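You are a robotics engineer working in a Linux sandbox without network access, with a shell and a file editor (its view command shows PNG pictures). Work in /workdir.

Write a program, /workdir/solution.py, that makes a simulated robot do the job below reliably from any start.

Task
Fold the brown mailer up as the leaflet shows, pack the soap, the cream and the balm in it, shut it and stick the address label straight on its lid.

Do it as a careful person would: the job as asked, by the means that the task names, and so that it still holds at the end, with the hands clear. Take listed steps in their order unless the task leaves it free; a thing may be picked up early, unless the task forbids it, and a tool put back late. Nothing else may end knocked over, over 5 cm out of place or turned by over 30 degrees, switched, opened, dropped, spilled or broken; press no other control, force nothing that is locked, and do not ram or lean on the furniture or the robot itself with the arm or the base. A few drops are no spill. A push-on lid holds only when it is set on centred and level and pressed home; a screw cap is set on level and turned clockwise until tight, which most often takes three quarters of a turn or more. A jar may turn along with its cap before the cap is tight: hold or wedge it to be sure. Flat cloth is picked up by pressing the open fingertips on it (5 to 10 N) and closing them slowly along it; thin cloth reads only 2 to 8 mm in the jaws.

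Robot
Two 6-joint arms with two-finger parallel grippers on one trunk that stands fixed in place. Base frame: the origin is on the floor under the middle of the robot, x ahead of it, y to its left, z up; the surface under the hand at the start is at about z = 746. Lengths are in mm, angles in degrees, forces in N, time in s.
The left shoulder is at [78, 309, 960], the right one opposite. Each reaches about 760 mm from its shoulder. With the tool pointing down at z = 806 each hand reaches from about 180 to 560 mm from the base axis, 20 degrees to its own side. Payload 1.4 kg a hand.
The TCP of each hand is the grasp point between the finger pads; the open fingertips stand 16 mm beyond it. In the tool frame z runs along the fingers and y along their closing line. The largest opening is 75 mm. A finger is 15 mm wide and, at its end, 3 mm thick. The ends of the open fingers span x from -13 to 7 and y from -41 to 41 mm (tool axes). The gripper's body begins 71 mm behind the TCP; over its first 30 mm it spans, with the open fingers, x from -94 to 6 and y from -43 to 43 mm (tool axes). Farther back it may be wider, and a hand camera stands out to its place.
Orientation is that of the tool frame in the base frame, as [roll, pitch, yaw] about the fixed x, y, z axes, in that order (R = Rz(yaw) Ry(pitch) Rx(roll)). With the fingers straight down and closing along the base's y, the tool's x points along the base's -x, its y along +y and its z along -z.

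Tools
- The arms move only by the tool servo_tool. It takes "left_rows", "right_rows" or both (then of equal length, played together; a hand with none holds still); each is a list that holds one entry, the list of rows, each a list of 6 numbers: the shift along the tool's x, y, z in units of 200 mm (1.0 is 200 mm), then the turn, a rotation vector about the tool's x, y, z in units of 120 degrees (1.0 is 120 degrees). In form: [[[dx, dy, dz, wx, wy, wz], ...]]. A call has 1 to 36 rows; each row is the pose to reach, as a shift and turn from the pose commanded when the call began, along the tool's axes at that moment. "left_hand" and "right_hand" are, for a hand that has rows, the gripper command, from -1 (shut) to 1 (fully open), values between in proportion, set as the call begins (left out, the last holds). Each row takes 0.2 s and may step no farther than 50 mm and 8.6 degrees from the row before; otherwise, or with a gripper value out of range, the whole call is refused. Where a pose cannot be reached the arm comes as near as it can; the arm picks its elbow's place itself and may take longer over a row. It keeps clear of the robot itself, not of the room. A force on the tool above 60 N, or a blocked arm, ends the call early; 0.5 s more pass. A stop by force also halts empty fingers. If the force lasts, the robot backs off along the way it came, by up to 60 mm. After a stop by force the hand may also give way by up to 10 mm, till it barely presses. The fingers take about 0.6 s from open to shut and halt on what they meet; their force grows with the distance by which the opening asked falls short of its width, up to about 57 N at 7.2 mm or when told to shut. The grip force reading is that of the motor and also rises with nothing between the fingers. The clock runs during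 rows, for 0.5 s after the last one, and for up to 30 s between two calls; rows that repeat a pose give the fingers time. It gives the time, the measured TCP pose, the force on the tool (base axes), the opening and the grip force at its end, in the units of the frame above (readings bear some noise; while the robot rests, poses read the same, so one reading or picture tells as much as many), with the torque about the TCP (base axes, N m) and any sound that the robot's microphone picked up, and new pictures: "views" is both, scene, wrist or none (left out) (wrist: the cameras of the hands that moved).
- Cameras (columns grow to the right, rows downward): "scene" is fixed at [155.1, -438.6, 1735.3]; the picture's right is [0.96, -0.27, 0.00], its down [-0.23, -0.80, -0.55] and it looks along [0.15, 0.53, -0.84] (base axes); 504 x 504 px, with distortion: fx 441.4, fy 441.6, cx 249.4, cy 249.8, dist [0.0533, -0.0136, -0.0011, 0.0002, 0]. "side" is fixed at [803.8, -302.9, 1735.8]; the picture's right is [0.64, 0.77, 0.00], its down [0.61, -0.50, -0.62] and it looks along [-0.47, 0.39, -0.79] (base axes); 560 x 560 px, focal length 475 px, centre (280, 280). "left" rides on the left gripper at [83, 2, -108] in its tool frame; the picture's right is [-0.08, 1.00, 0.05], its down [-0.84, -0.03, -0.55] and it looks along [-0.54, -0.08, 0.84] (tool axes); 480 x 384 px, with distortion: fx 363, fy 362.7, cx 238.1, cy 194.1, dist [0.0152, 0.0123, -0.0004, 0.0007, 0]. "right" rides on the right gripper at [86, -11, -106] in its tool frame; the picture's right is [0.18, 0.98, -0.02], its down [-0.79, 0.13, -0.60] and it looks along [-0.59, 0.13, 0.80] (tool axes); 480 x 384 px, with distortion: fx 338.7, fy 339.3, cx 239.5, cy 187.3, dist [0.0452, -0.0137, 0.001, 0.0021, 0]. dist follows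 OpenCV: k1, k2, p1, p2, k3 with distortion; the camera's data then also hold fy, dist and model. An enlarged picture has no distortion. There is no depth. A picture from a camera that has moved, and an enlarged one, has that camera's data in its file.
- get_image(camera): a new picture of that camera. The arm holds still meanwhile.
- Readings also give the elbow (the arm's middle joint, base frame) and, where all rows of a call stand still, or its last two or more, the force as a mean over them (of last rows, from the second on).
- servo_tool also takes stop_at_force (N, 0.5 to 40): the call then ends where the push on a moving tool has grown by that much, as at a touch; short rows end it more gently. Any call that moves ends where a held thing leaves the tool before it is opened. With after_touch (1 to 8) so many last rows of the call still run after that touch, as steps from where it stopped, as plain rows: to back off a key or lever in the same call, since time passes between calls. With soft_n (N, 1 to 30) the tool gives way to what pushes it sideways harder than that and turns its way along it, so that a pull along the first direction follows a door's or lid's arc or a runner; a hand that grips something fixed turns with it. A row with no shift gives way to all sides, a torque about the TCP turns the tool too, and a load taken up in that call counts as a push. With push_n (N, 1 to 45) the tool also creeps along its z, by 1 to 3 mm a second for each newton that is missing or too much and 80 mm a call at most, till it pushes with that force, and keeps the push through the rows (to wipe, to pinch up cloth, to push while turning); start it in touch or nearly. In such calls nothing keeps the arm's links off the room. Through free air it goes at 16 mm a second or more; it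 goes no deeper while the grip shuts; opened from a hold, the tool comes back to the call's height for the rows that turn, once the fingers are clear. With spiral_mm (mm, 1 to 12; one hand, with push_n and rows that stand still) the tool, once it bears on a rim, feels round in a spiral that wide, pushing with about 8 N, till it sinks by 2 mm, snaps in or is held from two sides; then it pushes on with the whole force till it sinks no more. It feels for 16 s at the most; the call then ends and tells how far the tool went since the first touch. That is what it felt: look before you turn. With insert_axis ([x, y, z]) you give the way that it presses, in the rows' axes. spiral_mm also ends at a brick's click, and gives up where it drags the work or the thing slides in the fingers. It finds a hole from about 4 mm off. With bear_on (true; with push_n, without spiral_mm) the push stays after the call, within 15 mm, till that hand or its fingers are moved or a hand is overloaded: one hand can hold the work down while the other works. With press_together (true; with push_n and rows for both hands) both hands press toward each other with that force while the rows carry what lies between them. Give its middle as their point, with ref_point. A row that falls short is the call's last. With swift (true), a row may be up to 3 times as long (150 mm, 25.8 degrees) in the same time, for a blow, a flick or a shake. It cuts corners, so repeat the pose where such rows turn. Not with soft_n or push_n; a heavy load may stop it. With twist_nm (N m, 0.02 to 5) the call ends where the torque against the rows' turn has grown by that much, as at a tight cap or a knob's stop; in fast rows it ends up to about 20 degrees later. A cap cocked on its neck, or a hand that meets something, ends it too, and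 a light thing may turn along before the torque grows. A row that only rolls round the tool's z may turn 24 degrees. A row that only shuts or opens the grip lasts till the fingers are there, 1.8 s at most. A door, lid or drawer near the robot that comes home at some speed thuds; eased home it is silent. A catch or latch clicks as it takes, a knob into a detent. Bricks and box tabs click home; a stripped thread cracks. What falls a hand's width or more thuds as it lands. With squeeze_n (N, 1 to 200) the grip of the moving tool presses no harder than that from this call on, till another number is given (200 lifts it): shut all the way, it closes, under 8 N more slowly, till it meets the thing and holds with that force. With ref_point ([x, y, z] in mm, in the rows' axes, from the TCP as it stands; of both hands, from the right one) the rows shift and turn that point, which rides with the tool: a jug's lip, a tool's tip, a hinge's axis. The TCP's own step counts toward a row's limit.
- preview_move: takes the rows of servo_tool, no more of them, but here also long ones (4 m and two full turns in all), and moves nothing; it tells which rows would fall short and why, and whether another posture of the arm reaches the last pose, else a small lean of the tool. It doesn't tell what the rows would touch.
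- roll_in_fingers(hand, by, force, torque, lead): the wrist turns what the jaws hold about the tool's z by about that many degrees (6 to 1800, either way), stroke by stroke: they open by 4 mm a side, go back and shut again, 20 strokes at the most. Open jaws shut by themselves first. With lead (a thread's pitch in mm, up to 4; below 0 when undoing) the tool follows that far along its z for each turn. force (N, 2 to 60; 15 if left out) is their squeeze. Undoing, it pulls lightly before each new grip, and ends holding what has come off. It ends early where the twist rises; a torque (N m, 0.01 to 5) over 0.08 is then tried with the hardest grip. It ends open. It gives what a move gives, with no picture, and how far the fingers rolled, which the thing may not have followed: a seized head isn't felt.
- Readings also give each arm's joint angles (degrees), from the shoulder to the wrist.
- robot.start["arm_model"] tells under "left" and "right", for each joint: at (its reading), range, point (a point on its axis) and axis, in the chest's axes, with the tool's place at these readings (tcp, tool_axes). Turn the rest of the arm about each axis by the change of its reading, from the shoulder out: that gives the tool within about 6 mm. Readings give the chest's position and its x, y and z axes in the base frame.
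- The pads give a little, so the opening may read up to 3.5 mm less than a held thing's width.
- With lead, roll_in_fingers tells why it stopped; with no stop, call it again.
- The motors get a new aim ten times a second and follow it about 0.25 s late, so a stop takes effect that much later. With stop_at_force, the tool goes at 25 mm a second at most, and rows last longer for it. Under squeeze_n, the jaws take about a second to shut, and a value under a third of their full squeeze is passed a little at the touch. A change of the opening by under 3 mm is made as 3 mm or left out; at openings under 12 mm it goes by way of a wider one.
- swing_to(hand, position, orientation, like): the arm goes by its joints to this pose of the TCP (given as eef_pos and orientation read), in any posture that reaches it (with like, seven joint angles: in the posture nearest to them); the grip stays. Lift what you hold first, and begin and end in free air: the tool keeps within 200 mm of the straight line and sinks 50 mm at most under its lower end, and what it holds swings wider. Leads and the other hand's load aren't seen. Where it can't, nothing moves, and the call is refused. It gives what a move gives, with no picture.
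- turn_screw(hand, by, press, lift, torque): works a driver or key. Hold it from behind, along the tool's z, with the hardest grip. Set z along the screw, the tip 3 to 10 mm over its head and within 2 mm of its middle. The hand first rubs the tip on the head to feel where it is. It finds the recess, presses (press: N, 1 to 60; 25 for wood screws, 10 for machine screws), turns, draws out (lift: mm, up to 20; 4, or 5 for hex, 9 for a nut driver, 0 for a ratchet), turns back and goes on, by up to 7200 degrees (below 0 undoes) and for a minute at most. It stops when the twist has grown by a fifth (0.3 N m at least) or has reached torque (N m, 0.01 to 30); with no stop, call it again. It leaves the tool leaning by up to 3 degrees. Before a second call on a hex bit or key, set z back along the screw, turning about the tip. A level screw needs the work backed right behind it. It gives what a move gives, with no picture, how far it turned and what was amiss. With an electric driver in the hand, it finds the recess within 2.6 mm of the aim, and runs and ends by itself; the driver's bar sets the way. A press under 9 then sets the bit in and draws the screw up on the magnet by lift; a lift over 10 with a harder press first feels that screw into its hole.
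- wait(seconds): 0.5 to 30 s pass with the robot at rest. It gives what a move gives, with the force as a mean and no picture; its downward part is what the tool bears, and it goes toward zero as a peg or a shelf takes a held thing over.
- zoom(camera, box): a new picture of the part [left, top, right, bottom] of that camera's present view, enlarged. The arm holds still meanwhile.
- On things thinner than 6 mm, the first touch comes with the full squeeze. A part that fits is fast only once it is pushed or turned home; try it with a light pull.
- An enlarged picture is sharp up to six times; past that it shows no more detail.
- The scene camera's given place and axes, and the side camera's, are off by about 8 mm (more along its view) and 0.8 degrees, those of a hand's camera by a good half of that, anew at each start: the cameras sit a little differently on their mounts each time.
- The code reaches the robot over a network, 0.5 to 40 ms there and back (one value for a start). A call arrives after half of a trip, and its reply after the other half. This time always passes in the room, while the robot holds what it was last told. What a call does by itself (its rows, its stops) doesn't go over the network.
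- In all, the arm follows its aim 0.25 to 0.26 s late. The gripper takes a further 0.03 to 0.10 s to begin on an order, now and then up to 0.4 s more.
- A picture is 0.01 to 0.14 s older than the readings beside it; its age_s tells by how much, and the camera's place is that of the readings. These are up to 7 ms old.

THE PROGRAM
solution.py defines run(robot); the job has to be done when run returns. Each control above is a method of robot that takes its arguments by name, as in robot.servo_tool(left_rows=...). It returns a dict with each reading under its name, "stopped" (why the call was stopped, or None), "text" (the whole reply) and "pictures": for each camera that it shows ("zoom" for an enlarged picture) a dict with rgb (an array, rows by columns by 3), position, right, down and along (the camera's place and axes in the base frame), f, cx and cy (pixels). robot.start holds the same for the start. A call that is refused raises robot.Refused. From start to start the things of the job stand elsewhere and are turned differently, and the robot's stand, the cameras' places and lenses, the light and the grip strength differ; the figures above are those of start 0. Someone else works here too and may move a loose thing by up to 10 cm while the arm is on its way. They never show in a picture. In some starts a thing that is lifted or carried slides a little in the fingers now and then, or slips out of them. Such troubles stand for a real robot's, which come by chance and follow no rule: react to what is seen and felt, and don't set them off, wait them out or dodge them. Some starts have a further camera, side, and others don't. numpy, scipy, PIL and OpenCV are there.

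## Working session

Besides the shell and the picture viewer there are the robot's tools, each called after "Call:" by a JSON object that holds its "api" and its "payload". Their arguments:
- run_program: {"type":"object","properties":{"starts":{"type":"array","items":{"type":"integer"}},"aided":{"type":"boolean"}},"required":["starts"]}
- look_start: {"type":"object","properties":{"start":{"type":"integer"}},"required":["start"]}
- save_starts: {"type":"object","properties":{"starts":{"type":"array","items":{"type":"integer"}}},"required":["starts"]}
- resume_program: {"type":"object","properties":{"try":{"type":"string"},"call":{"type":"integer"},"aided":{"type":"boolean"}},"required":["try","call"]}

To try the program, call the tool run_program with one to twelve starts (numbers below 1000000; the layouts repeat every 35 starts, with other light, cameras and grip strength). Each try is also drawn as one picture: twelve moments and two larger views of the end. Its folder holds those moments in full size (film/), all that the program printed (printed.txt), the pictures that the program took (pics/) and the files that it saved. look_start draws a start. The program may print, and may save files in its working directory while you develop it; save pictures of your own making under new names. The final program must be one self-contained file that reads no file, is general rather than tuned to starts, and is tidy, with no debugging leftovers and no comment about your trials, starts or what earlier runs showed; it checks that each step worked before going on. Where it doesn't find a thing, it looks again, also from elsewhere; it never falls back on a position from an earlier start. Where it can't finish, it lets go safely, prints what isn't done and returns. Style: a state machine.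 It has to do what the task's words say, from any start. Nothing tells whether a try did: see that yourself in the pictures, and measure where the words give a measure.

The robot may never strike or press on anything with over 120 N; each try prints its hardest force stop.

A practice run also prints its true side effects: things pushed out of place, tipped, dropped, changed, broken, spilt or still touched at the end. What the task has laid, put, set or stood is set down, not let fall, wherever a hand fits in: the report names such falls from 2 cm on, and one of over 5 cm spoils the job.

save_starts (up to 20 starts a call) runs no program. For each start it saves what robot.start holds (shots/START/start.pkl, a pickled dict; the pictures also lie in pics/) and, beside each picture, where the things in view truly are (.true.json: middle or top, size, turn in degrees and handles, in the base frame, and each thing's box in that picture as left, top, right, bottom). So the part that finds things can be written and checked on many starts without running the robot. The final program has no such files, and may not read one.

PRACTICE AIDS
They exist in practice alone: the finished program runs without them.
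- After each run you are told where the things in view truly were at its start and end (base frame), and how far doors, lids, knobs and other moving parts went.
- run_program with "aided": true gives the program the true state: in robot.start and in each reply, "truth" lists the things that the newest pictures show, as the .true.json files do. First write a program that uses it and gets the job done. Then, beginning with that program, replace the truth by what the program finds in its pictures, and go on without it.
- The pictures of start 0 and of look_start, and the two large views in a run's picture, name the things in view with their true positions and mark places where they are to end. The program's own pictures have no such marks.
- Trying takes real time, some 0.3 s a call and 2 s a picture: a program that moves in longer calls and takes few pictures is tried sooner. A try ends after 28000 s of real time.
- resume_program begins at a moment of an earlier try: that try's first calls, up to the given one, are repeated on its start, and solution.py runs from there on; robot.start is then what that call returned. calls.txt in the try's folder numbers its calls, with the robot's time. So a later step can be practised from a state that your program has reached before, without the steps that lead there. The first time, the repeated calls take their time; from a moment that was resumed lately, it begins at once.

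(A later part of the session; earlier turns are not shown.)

```bash
cd /workdir && ls . src tools exp && wc -l src/*.py
```

```text
.:
exp
pics
runs
shots
solution.py
src
start0
tools
view

exp:
calib.py
e1.py
e2.py
e3.py
e3b.py
e4.py
e5.py
e5b.py
e6.py
e7.py
e8.py
e9.py

src:
a_kin.py
b_card.py
c_rig.py
d_plan.py
e_survey.py
f_moves.py
z_dev.py

tools:
bm
build.py
ctx.py
dev.py
last
layouts.py
mock.py
n
rect0.py
sheet.py
show.py
t1.py
t2.py
t3.py
t4.py
t5.py
t6.py
t7.py
t8.py
t9.py
  150 src/a_kin.py
  312 src/b_card.py
  294 src/c_rig.py
   86 src/d_plan.py
  155 src/e_survey.py
  116 src/f_moves.py
   77 src/z_dev.py
 1190 total
```

View /workdir/view/a.png

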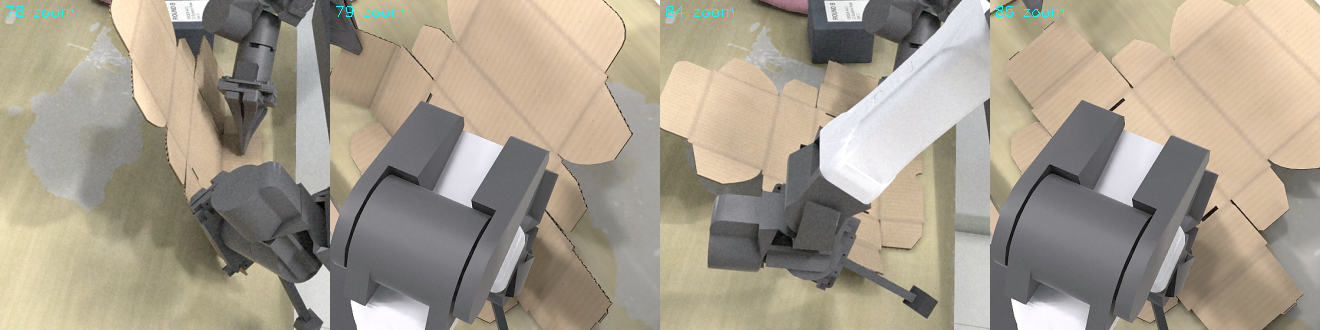

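```bash
cd /workdir && cat src/a_kin.py src/b_card.py
```

```text
import math

import cv2
import numpy as np
from scipy import ndimage
from scipy.optimize import least_squares
from scipy.spatial.transform import Rotation

HANDS = ("left", "right")
JOINTS = [0, 1, 3, 4, 5, 6]
EX, EY, EZ = np.eye(3)
DOWN = np.diag([-1.0, 1.0, -1.0])


# ---------------------------------------------------------------- geometry

def vec(*a):
    return np.array(a, float)


def unit(v):
    return v / np.linalg.norm(v, axis=-1, keepdims=True)


def rot(axis, deg):
    x, y, z = axis
    k = np.array([[0, -z, y], [z, 0, -x], [-y, x, 0]], float)
    a = math.radians(deg)
    return np.eye(3) + math.sin(a) * k + (1 - math.cos(a)) * (k @ k)


def rotvec(w):
    n = math.sqrt(w[0] ** 2 + w[1] ** 2 + w[2] ** 2)
    return rot(np.asarray(w) / n, n) if n > 1e-12 else np.eye(3)


def logrot(r):
    return Rotation.from_matrix(r).as_rotvec(degrees=True)


def frame(r=None, p=None):
    t = np.eye(4)
    if r is not None:
        t[:3, :3] = r
    if p is not None:
        t[:3, 3] = p
    return t


def inv(t):
    return frame(t[:3, :3].T, -t[:3, :3].T @ t[:3, 3])


def apply(t, pts):
    return np.asarray(pts, float) @ t[:3, :3].T + t[:3, 3]


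def hinge(point, axis, deg):
    r = rot(axis, deg)
    return frame(r, point - r @ point)


def wrap(deg, period=360.0):
    return (deg + period / 2) % period - period / 2


def blend(a, b, s):
    w = logrot(a[:3, :3].T @ b[:3, :3])
    return frame(a[:3, :3] @ rotvec(w * s), a[:3, 3] + s * (b[:3, 3] - a[:3, 3]))


def gap(a, b):
    """Shift (mm) and turn (degrees), in base axes, that lead from pose a to pose b."""
    return np.r_[b[:3, 3] - a[:3, 3], logrot(b[:3, :3] @ a[:3, :3].T)]


def nudge(t, d):
    return frame(rotvec(d[3:]) @ t[:3, :3], t[:3, 3] + d[:3])


class Chain:
    """Forward and inverse kinematics of one arm, from the model that the robot gives."""

    def __init__(self, start, hand):
        m = start["arm_model"][hand]
        chest = frame(np.array(start["chest axes"], float).T, start["chest position"])
        self.at = np.array(m["at"], float)[JOINTS]
        self.low, self.high = np.array(m["range"], float)[JOINTS].T
        self.points = apply(chest, np.array(m["point"], float)[JOINTS])
        self.axes = unit(np.array(m["axis"], float)[JOINTS] @ chest[:3, :3].T)
        tool = chest @ frame(np.array(m["tool_axes"], float).T, m["tcp"])
        self.tool = frame(Rotation.from_matrix(tool[:3, :3]).as_matrix(), tool[:3, 3])

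    def links(self, q):
        t, points, axes = np.eye(4), [], []
        for p, a, d in zip(self.points, self.axes, q - self.at):
            points.append(t[:3, :3] @ p + t[:3, 3])
            axes.append(t[:3, :3] @ a)
            t = t @ hinge(p, a, d)
        return t @ self.tool, np.array(points), np.array(axes)

    def jacobian(self, q):
        t, points, axes = self.links(q)
        return t, np.vstack([np.cross(axes, t[:3, 3] - points).T * math.pi / 180, axes.T])

    def solve(self, target, q):
        """Joint angles nearest to the pose, and by how much (mm plus degrees) they miss it."""
        q = np.array(q, float)
        weight = vec(1, 1, 1, 3, 3, 3)
        for _ in range(60):
            t, jac = self.jacobian(q)
            err = gap(t, target)
            if np.abs(err).max() < 0.01:
                break
            jac = jac * weight[:, None]
            step = np.linalg.solve(jac.T @ jac + 0.02 * np.eye(6), jac.T @ (err * weight))
            q = np.clip(q + step * min(1.0, 20 / np.abs(step).max()), self.low, self.high)
        return q, float(np.linalg.norm(err))

    def posture(self, poses):
        """Closed-form joint angles for many tool poses, with the places of elbow, forearm end and wrist."""
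        base, shoulder, elbow, fore, pivot, _ = self.points
        upper, lower = np.linalg.norm(elbow - shoulder), np.linalg.norm(fore - elbow)
        centre = pivot + self.axes[4] * ((fore - pivot) @ self.axes[4])
        bend = math.degrees(math.acos((elbow - shoulder) @ (fore - elbow) / upper / lower)) - self.at[2]
        x, z = poses[..., :3, 0], poses[..., :3, 2]
        wrist = poses[..., :3, :3] @ apply(inv(self.tool), centre) + poses[..., :3, 3]
        out = unit((wrist - base) * vec(1, 1, 0))
        side = np.cross(EZ, out)
        lean = (z * side).sum(-1)
        link = unit(z - lean[..., None] * side)
        end = wrist - np.linalg.norm(centre - fore) * link
        root = base + out * np.hypot(*(shoulder - base)[:2]) + EZ * (shoulder - base)[2]
        far = np.linalg.norm(end - root, axis=-1)
        lift = (np.arctan2(((end - root) * out).sum(-1), (end - root)[..., 2])
                - np.arccos(np.clip((upper ** 2 + far ** 2 - lower ** 2) / (2 * upper * far), -1, 1)))
        fold = np.degrees(np.arccos(np.clip((far ** 2 - upper ** 2 - lower ** 2) / (2 * upper * lower), -1, 1)))
        fold = np.where(fold > 8, fold - bend, -90)
        pitch = np.degrees(np.arctan2((link * out).sum(-1), link[..., 2]))
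        rest = np.cross(side, link)
        roll = np.arctan2((x * np.cross(z, rest)).sum(-1), (x * rest).sum(-1))
        mirror = self.axes[0, 2]
        q = np.stack([mirror * np.degrees(np.arctan2(out[..., 1], out[..., 0])), np.degrees(lift), fold,
                      wrap(pitch - np.degrees(lift) - fold), 90 - mirror * np.degrees(np.arcsin(lean)),
                      mirror * np.degrees(roll)], -1)
        knee = root + upper * (np.sin(lift)[..., None] * out + np.cos(lift)[..., None] * EZ)
        return q, np.stack([root, knee, end, wrist, wrist - 62 * rest], -2)

    def margin(self, q):
        return np.minimum(q - self.low, self.high - q).min(-1)
from a_kin import *  # DEV


# ---------------------------------------------------------------- the mailer's shape
# Mailer frame: origin on the table under the middle of the bottom, x toward the lid,
# y to the left, z up. Lengths are those of the die cut.

THICK = 3.0
MID = THICK / 2
DEPTH, WIDTH, HEIGHT = 56.5, 98.3, 63.0
LID_AT, TUCK_AT, TUCK_END = 119.4, 227.8, 284.4
EAR_AT, EAR_END = 95.0, 147.5
TOP_AT, INNER_AT, INNER_END = 161.4, 168.1, 229.5
WING_AT, WING_END = 86.7, 141.1
SIGN = {"left": 1, "right": -1}


class Panel:
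    """A stiff part of the blank. Its rim lists (x, y, cut): cut marks the edge to the next corner."""

    def __init__(self, parent, point, axis, rim, holes=()):
        self.parent, self.point, self.axis = parent, vec(*point, MID), np.array(axis, float)
        self.outline = np.array([c[:2] for c in rim], float)
        places, normals = [], []
        for loop, way in [(rim, 1)] + [(hole, -1) for hole in holes]:
            xy = np.array([c[:2] for c in loop], float)
            nxt = np.roll(xy, -1, 0)
            way *= np.sign((xy[:, 0] * nxt[:, 1] - xy[:, 1] * nxt[:, 0]).sum())
            for a, b, corner in zip(xy, nxt, loop):
                length = np.linalg.norm(b - a)
                count = max(1, int((length - 3) / 4))
                if corner[2] and length > 4:
                    for s in (np.arange(count) - (count - 1) / 2) * 4 / length + 0.5:
                        places.append([*(a + s * (b - a)), MID])
                        normals.append(way * vec(b[1] - a[1], a[0] - b[0], 0) / length)
        self.places, self.normals = np.reshape(places, (-1, 3)), np.reshape(normals, (-1, 3))
        self.corner = self.outline.min(0) - 2
        cover = np.ones((np.ptp(self.outline, axis=0)[::-1] + 5).astype(int), np.uint8)
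        cv2.fillPoly(cover, [np.round((self.outline - self.corner) * 8).astype(np.int32)], 0, shift=3)
        self.beside = ndimage.distance_transform_edt(cover) - ndimage.distance_transform_edt(1 - cover)

    def outside(self, xy):
        """How far points in the panel's plane lie beyond its rim; negative within."""
        within = np.clip(xy - self.corner, 0, np.array(self.beside.shape[::-1]) - 1)
        i = np.round(within).astype(int)
        return self.beside[i[..., 1], i[..., 0]] + np.linalg.norm(xy - self.corner - within, axis=-1)

    def covers(self, xy):
        return self.outside(xy) < 0


def die_cut():
    def both(half):
        back = [(x, -y, half[i - 1][2] if i else 0) for i, (x, y, _) in enumerate(half)]
        return half + back[::-1]

    slots = [[(a * 17.7, b * 89.6, 1), (a * 41.3, b * 89.6, 1), (a * 41.3, b * 94.1, 1), (a * 17.7, b * 94.1, 1)]
             for a in (1, -1) for b in (1, -1)]
    panels = {
        "bottom": Panel(None, (-DEPTH, 0), -EY, both([(-DEPTH, WIDTH, 0), (DEPTH, WIDTH, 0)]), slots),
        "front": Panel("bottom", (-DEPTH, 0), EY, both(
            [(-DEPTH, 95.7, 0), (-119.1, 95.7, 1), (-119.1, 11, 1), (-113.6, 9.5, 1), (-109.6, 5.5, 1),
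             (-108.1, 0.1, 1)])),
        "back": Panel("bottom", (DEPTH, 0), -EY, both([(DEPTH, 95.7, 0), (LID_AT, 95.7, 0)])),
        "lid": Panel("back", (LID_AT, 0), -EY, both(
            [(LID_AT, 87.7, 0), (220.7, 87.7, 1), (228.4, 87.7, 1), (228.4, 82.7, 0)])),
        "tuck": Panel("lid", (TUCK_AT, 0), -EY, both(
            [(TUCK_AT, 82.7, 1), (264.4, 82.7, 1), (272.1, 81.2, 1), (278.5, 76.8, 1), (282.9, 70.4, 1),
             (TUCK_END, 62.7, 1)])),
    }
    ear = [(59.4, EAR_AT, 1), (59.4, 144, 1), (62.6, EAR_END, 1), (101.3, EAR_END, 1), (115.1, 122.8, 1),
           (116.9, EAR_AT, 0)]
    for side, s in SIGN.items():
        for name, parent, at, rim in (
            ("outer", "bottom", WIDTH, [(-56.5, WIDTH, 1), (-57.7, 104, 1), (-57.7, 162.2, 0), (57.7, 162.2, 1),
                                        (57.7, 104, 1), (56.5, WIDTH, 0)]),
            ("top", side + " outer", TOP_AT, [(-53.7, TOP_AT, 1), (-53.6, INNER_AT, 0), (53.6, INNER_AT, 1),
                                              (53.7, TOP_AT, 0)]),
            ("inner", side + " top", INNER_AT, [
                (-53.6, INNER_AT, 1), (-50.7, INNER_END, 1), (-40.5, INNER_END, 0), (-38.5, 232.5, 0),
                (-20.5, 232.5, 0), (-18.5, INNER_END, 1), (18.5, INNER_END, 0), (20.5, 232.5, 0), (38.5, 232.5, 0),
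                (40.5, INNER_END, 1), (50.7, INNER_END, 1), (53.6, INNER_AT, 0)]),
            ("front ear", "front", EAR_AT, [(-x, y, cut) for x, y, cut in ear]),
            ("back ear", "back", EAR_AT, ear),
            ("wing", "lid", WING_AT, [(121.4, WING_AT, 1), (123.9, 98, 1), (130.6, 110, 1), (141.2, 122.2, 1),
                                      (153.7, 132.2, 1), (167.9, WING_END, 1), (202.9, WING_END, 1),
                                      (221.2, WING_AT, 0)]),
        ):
            panels[f"{side} {name}"] = Panel(parent, (0, s * at), s * EX, [(x, s * y, cut) for x, y, cut in rim])
    return panels


PANELS = die_cut()


def folded(angles):
    """Pose of each panel in the mailer frame. The bottom's own angle tips it about its front crease."""
    poses = {}
    for name, p in PANELS.items():
        poses[name] = poses.get(p.parent, np.eye(4)) @ hinge(p.point, p.axis, angles.get(name, 0.0))
    return poses


def cut_edges(angles):
    """Points along all cut edges with their outward normals and their panels' normals."""
    poses = folded(angles)
    places = np.vstack([apply(poses[n], p.places) for n, p in PANELS.items()])
    normals = np.vstack([p.normals @ poses[n][:3, :3].T for n, p in PANELS.items()])
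    faces = np.vstack([np.tile(poses[n][:3, 2], (len(p.places), 1)) for n, p in PANELS.items()])
    return places, normals, faces


EDGE_OWNER = np.concatenate([[n] * len(p.places) for n, p in PANELS.items()])


def in_sight(angles, places, owners, eye):
    """Which points no other panel hides from the eye."""
    seen = np.ones(len(places), bool)
    for name, t in folded(angles).items():
        back = inv(t)
        a, b = apply(back, places), apply(back, eye)
        s = (MID - a[:, 2]) / (b[2] - a[:, 2] + 1e-9)
        cross = a + s[:, None] * (b - a)
        seen &= ~((s > 0) & (s < 1) & (np.abs(a[:, 2] - MID) > MID + 0.2) & (owners != name)
                  & PANELS[name].covers(cross[:, :2]))
    return seen


# ---------------------------------------------------------------- pictures

class View:
    """A picture with its camera."""

    def __init__(self, picture):
        self.rgb = np.asarray(picture["rgb"], np.uint8)
        axes = np.c_[picture["right"], picture["down"], picture["along"]]
        self.pose = frame(Rotation.from_matrix(axes).as_matrix(), picture["position"])
        self.f = vec(picture["f"], picture.get("fy", picture["f"]))
        self.centre = vec(picture["cx"], picture["cy"]) - 0.5
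        self.dist = np.array(picture.get("dist", np.zeros(5)), float)
        log = np.log(self.rgb.astype(np.float32) + 6)
        self.layers = np.dstack([np.log(self.rgb.astype(np.float32) @ np.float32([0.3, 0.59, 0.11]) + 6),
                                 log[..., 0] - log[..., 1], log[..., 1] - log[..., 2]])
        self.free = np.ones(self.rgb.shape[:2], np.float32)

    def distort(self, xy):
        k1, k2, p1, p2, k3 = self.dist
        x, y = xy[..., 0], xy[..., 1]
        r2 = np.minimum(x * x + y * y, 1.5)
        s = 1 + r2 * (k1 + r2 * (k2 + r2 * k3))
        return np.stack([x * s + 2 * p1 * x * y + p2 * (r2 + 2 * x * x),
                         y * s + p1 * (r2 + 2 * y * y) + 2 * p2 * x * y], -1)

    def project(self, pts, pose):
        c = apply(inv(pose), pts)
        xy = np.clip(c[..., :2] / np.maximum(c[..., 2:], 1e-3), -4, 4)
        return self.distort(xy) * self.f + self.centre

    def rays(self, px, pose):
        seen = (np.asarray(px, float) - self.centre) / self.f
        xy = seen.copy()
        for _ in range(5):
            xy += seen - self.distort(xy)
        return np.concatenate([xy, np.ones_like(xy[..., :1])], -1) @ pose[:3, :3].T

    def on_plane(self, px, pose, z):
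        d = self.rays(px, pose)
        return pose[:3, 3] + d * (z - pose[2, 3]) / d[..., 2:]


def sample(image, px):
    """The image's values at these pixels; zero outside."""
    flat = np.ascontiguousarray(px, np.float32).reshape(-1, px.shape[-2], 2)
    out = cv2.remap(image, flat, None, cv2.INTER_LINEAR, borderMode=cv2.BORDER_CONSTANT)
    return out.reshape(px.shape[:-1] + image.shape[2:])


def plan_grid(low, high, step, z):
    x, y = np.meshgrid(np.arange(low[0], high[0], step), np.arange(low[1], high[1], step))
    return np.dstack([x, y, np.full_like(x, z)])


def placed(x, y, yaw, z=0.0):
    return frame(rot(EZ, yaw), (x, y, z))


def search_blank(view, pose, reach, yaws, step):
    """Best place of the flat blank on the plane z = 0, within reach of the origin, and its score."""
    half = np.ceil((300 + np.asarray(reach)) / step) * step
    px = view.project(plan_grid(-half, half + 1, step, THICK), pose)
    coarse = max(0.5, 0.4 * step * view.f[0] / np.linalg.norm(pose[:3, 3]))
    valid = cv2.erode((sample(view.free, px) > 0.99).astype(np.float32), np.ones((5, 5)))
    red = cv2.GaussianBlur(sample(cv2.GaussianBlur(view.layers[..., 1], (0, 0), coarse), px), (0, 0), 1.0)
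    slope = np.dstack(np.gradient(red)[::-1])
    slope *= (valid / (np.linalg.norm(slope, axis=2) + 0.02))[..., None]
    dark = cv2.morphologyEx(view.layers[..., 0], cv2.MORPH_BLACKHAT, np.ones((7, 7)))
    dark = sample(cv2.GaussianBlur(np.clip(dark - 0.1, 0, 0.4), (0, 0), coarse), px) * valid
    dark = cv2.GaussianBlur(dark, (0, 0), 1.0) - cv2.GaussianBlur(dark, (0, 0), 4.0)
    field = np.dstack([slope, 5 * dark]).astype(np.float32)
    places, normals, _ = cut_edges({})
    size = int(np.ceil(300 / step))
    best = (-1.0, None)
    for yaw in yaws:
        r = rot(EZ, yaw)
        p, n = places @ r.T, normals @ r.T
        facing = (n * unit(pose[:3, 3] - p)).sum(1) > 0.1
        stencil = np.zeros((2 * size + 1, 2 * size + 1, 3), np.float32)
        i = np.round(p[:, :2] / step).astype(int) + size
        np.add.at(stencil, (i[:, 1], i[:, 0]), np.c_[-n[:, :2], facing])
        _, score, _, at = cv2.minMaxLoc(cv2.matchTemplate(field, stencil, cv2.TM_CCORR))
        if score > best[0]:
            best = (score, placed(*((np.array(at) + size) * step - half), yaw))
    return best[1], best[0]


def profiles(view, px, across, reach):
    """The picture's layers along short lines through px, and whether each line is unobstructed."""
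    offsets = np.arange(-reach, reach + 0.1, 0.5)
    line = px[:, None] + offsets[None, :, None] * across[:, None]
    along = across[:, None, ::-1] * vec(1, -1)
    values = sum(sample(view.layers, line + k * along) for k in (-1.5, 0, 1.5)) / 3
    return offsets, values, sample(view.free, line) > 0.99


def peaks(offsets, score, spread):
    """Sub-pixel place and height of the best peak in each row, nearer ones preferred."""
    top = (score >= np.roll(score, 1, 1)) & (score > np.roll(score, -1, 1))
    i = np.argmax(np.where(top, np.minimum(score, 2.5) * np.exp(-0.5 * (offsets / spread) ** 2), 0), 1)
    i = np.clip(i, 1, len(offsets) - 2)
    a, b, c = (score[np.arange(len(i)), i + k] for k in (-1, 0, 1))
    shift = np.clip(0.5 * (a - c) / np.minimum(a - 2 * b + c, -1e-9), -1, 1)
    return offsets[i] + 0.5 * shift, np.where(top[np.arange(len(i)), i] & (np.minimum(a, c) > 0), b, 0)


def match_edges(view, pose, angles, spread, only=None):
    """Look for the mailer's cut edges near where they should show.

    Returns the edge points used, how far off their panel's middle plane each is taken,
    the search directions, the found pixels and a weight for each.
    """
    places, normals, faces = cut_edges(angles)
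    sight = unit(pose[:3, 3] - places)
    side = np.sign((faces * sight).sum(1))
    px = view.project(places, pose)
    along = view.project(places + np.cross(faces, normals), pose) - px
    across = unit(along[:, ::-1] * vec(1, -1) + 1e-9)
    across *= np.sign(((view.project(places + normals, pose) - px) * across).sum(1))[:, None]
    width = np.abs(((view.project(places + THICK * faces, pose) - px) * across).sum(1))
    dark = ((normals * sight).sum(1) > 0) & (width > 0.5)
    lift = np.where(dark, 0, side * MID)
    px = view.project(places + lift[:, None] * faces, pose)
    use = (sample(view.free, px) > 0.99) & in_sight(angles, places, EDGE_OWNER, pose[:3, 3])
    use &= ~crowded(angles, places + 2.6 * normals)
    if only is not None:
        use &= np.isin(EDGE_OWNER, only)
    index = np.flatnonzero(use)
    if not len(index):
        return index, lift[index], across[index], px[index], lift[index]
    px, across, width, dark = px[index], across[index], width[index], dark[index]
    margin = 0.5 * width.max() + 3
    offsets, values, free = profiles(view, px, across, np.ceil(2.5 * spread + margin))
    light = ndimage.gaussian_filter1d(values[..., 0], 1.2, axis=1)
    rise = np.gradient(light, axis=1)
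    rows, cols = np.arange(len(px))[:, None], np.arange(len(offsets))[None]
    k = np.maximum(np.round(width), 2).astype(int)[:, None]
    before, after = -rise[rows, np.maximum(cols - k, 0)], rise[rows, np.minimum(cols + k, cols.max())]
    ridge = np.where(np.minimum(before, after) > 0, np.sqrt(np.abs(before * after)), 0) / 0.04
    step = -ndimage.gaussian_filter1d(values[..., 1], 2.5, axis=1, order=1) / 0.009
    score = np.where(dark[:, None], ridge, step) * ndimage.minimum_filter1d(free, 13, axis=1)
    score[:, np.abs(offsets) > 2.5 * spread + 0.6] = 0
    offset, height = peaks(offsets, score, spread)
    weight = np.clip(height - 0.4, 0, 1) * np.where(dark, 1.0, 0.5)
    return index, lift[index], across, px + offset[:, None] * across, weight


def crowded(angles, points):
    """Which points lie within some panel: an edge so close to another is no clear feature."""
    hit = np.zeros(len(points), bool)
    for name, t in folded(angles).items():
        p = apply(inv(t), points)
        hit |= (np.abs(p[:, 2] - MID) < MID) & PANELS[name].covers(p[:, :2]) & (EDGE_OWNER != name)
    return hit


def refine(x, sigma, measure, spreads):
    """Robust Gauss-Newton fit. measure(x, spread) gives a residual function and weights."""
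    x0, x = np.array(x, float), np.array(x, float)
    prior = 1 / np.asarray(sigma, float) ** 2
    for spread in spreads:
        residual, weight = measure(x, spread)
        r = residual(x)
        jac = np.stack([(residual(x + d) - r) / 0.02 for d in 0.02 * np.eye(len(x))], 1)
        step = np.zeros(len(x))
        for _ in range(6):
            w = weight / (1 + ((r + jac @ step) / (0.4 * spread)) ** 2) / (0.5 * spread) ** 2
            info = jac.T @ (jac * w[:, None])
            step = -np.linalg.solve(info + np.diag(prior), jac.T @ (w * r) + prior * (x - x0))
        x += step
    return x, info, residual(x), weight


def fit_camera(view, pose, angles, sigma, spreads, only=None):
    """The camera's pose in the mailer frame, with its information matrix and the edges' agreement."""
    def measure(x, spread):
        index, lift, across, found, weight = match_edges(view, nudge(pose, x), angles, spread, only)
        places, _, faces = cut_edges(angles)
        pts = places[index] + lift[:, None] * faces[index]
        return (lambda y: ((view.project(pts, nudge(pose, y)) - found) * across).sum(1)), weight

    x, info, r, weight = refine(np.zeros(6), sigma, measure, spreads)
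    good = int(((np.abs(r) < 1.2) & (weight > 0.1)).sum())
    return nudge(pose, x), info, good, good / max(len(r), 1)
```

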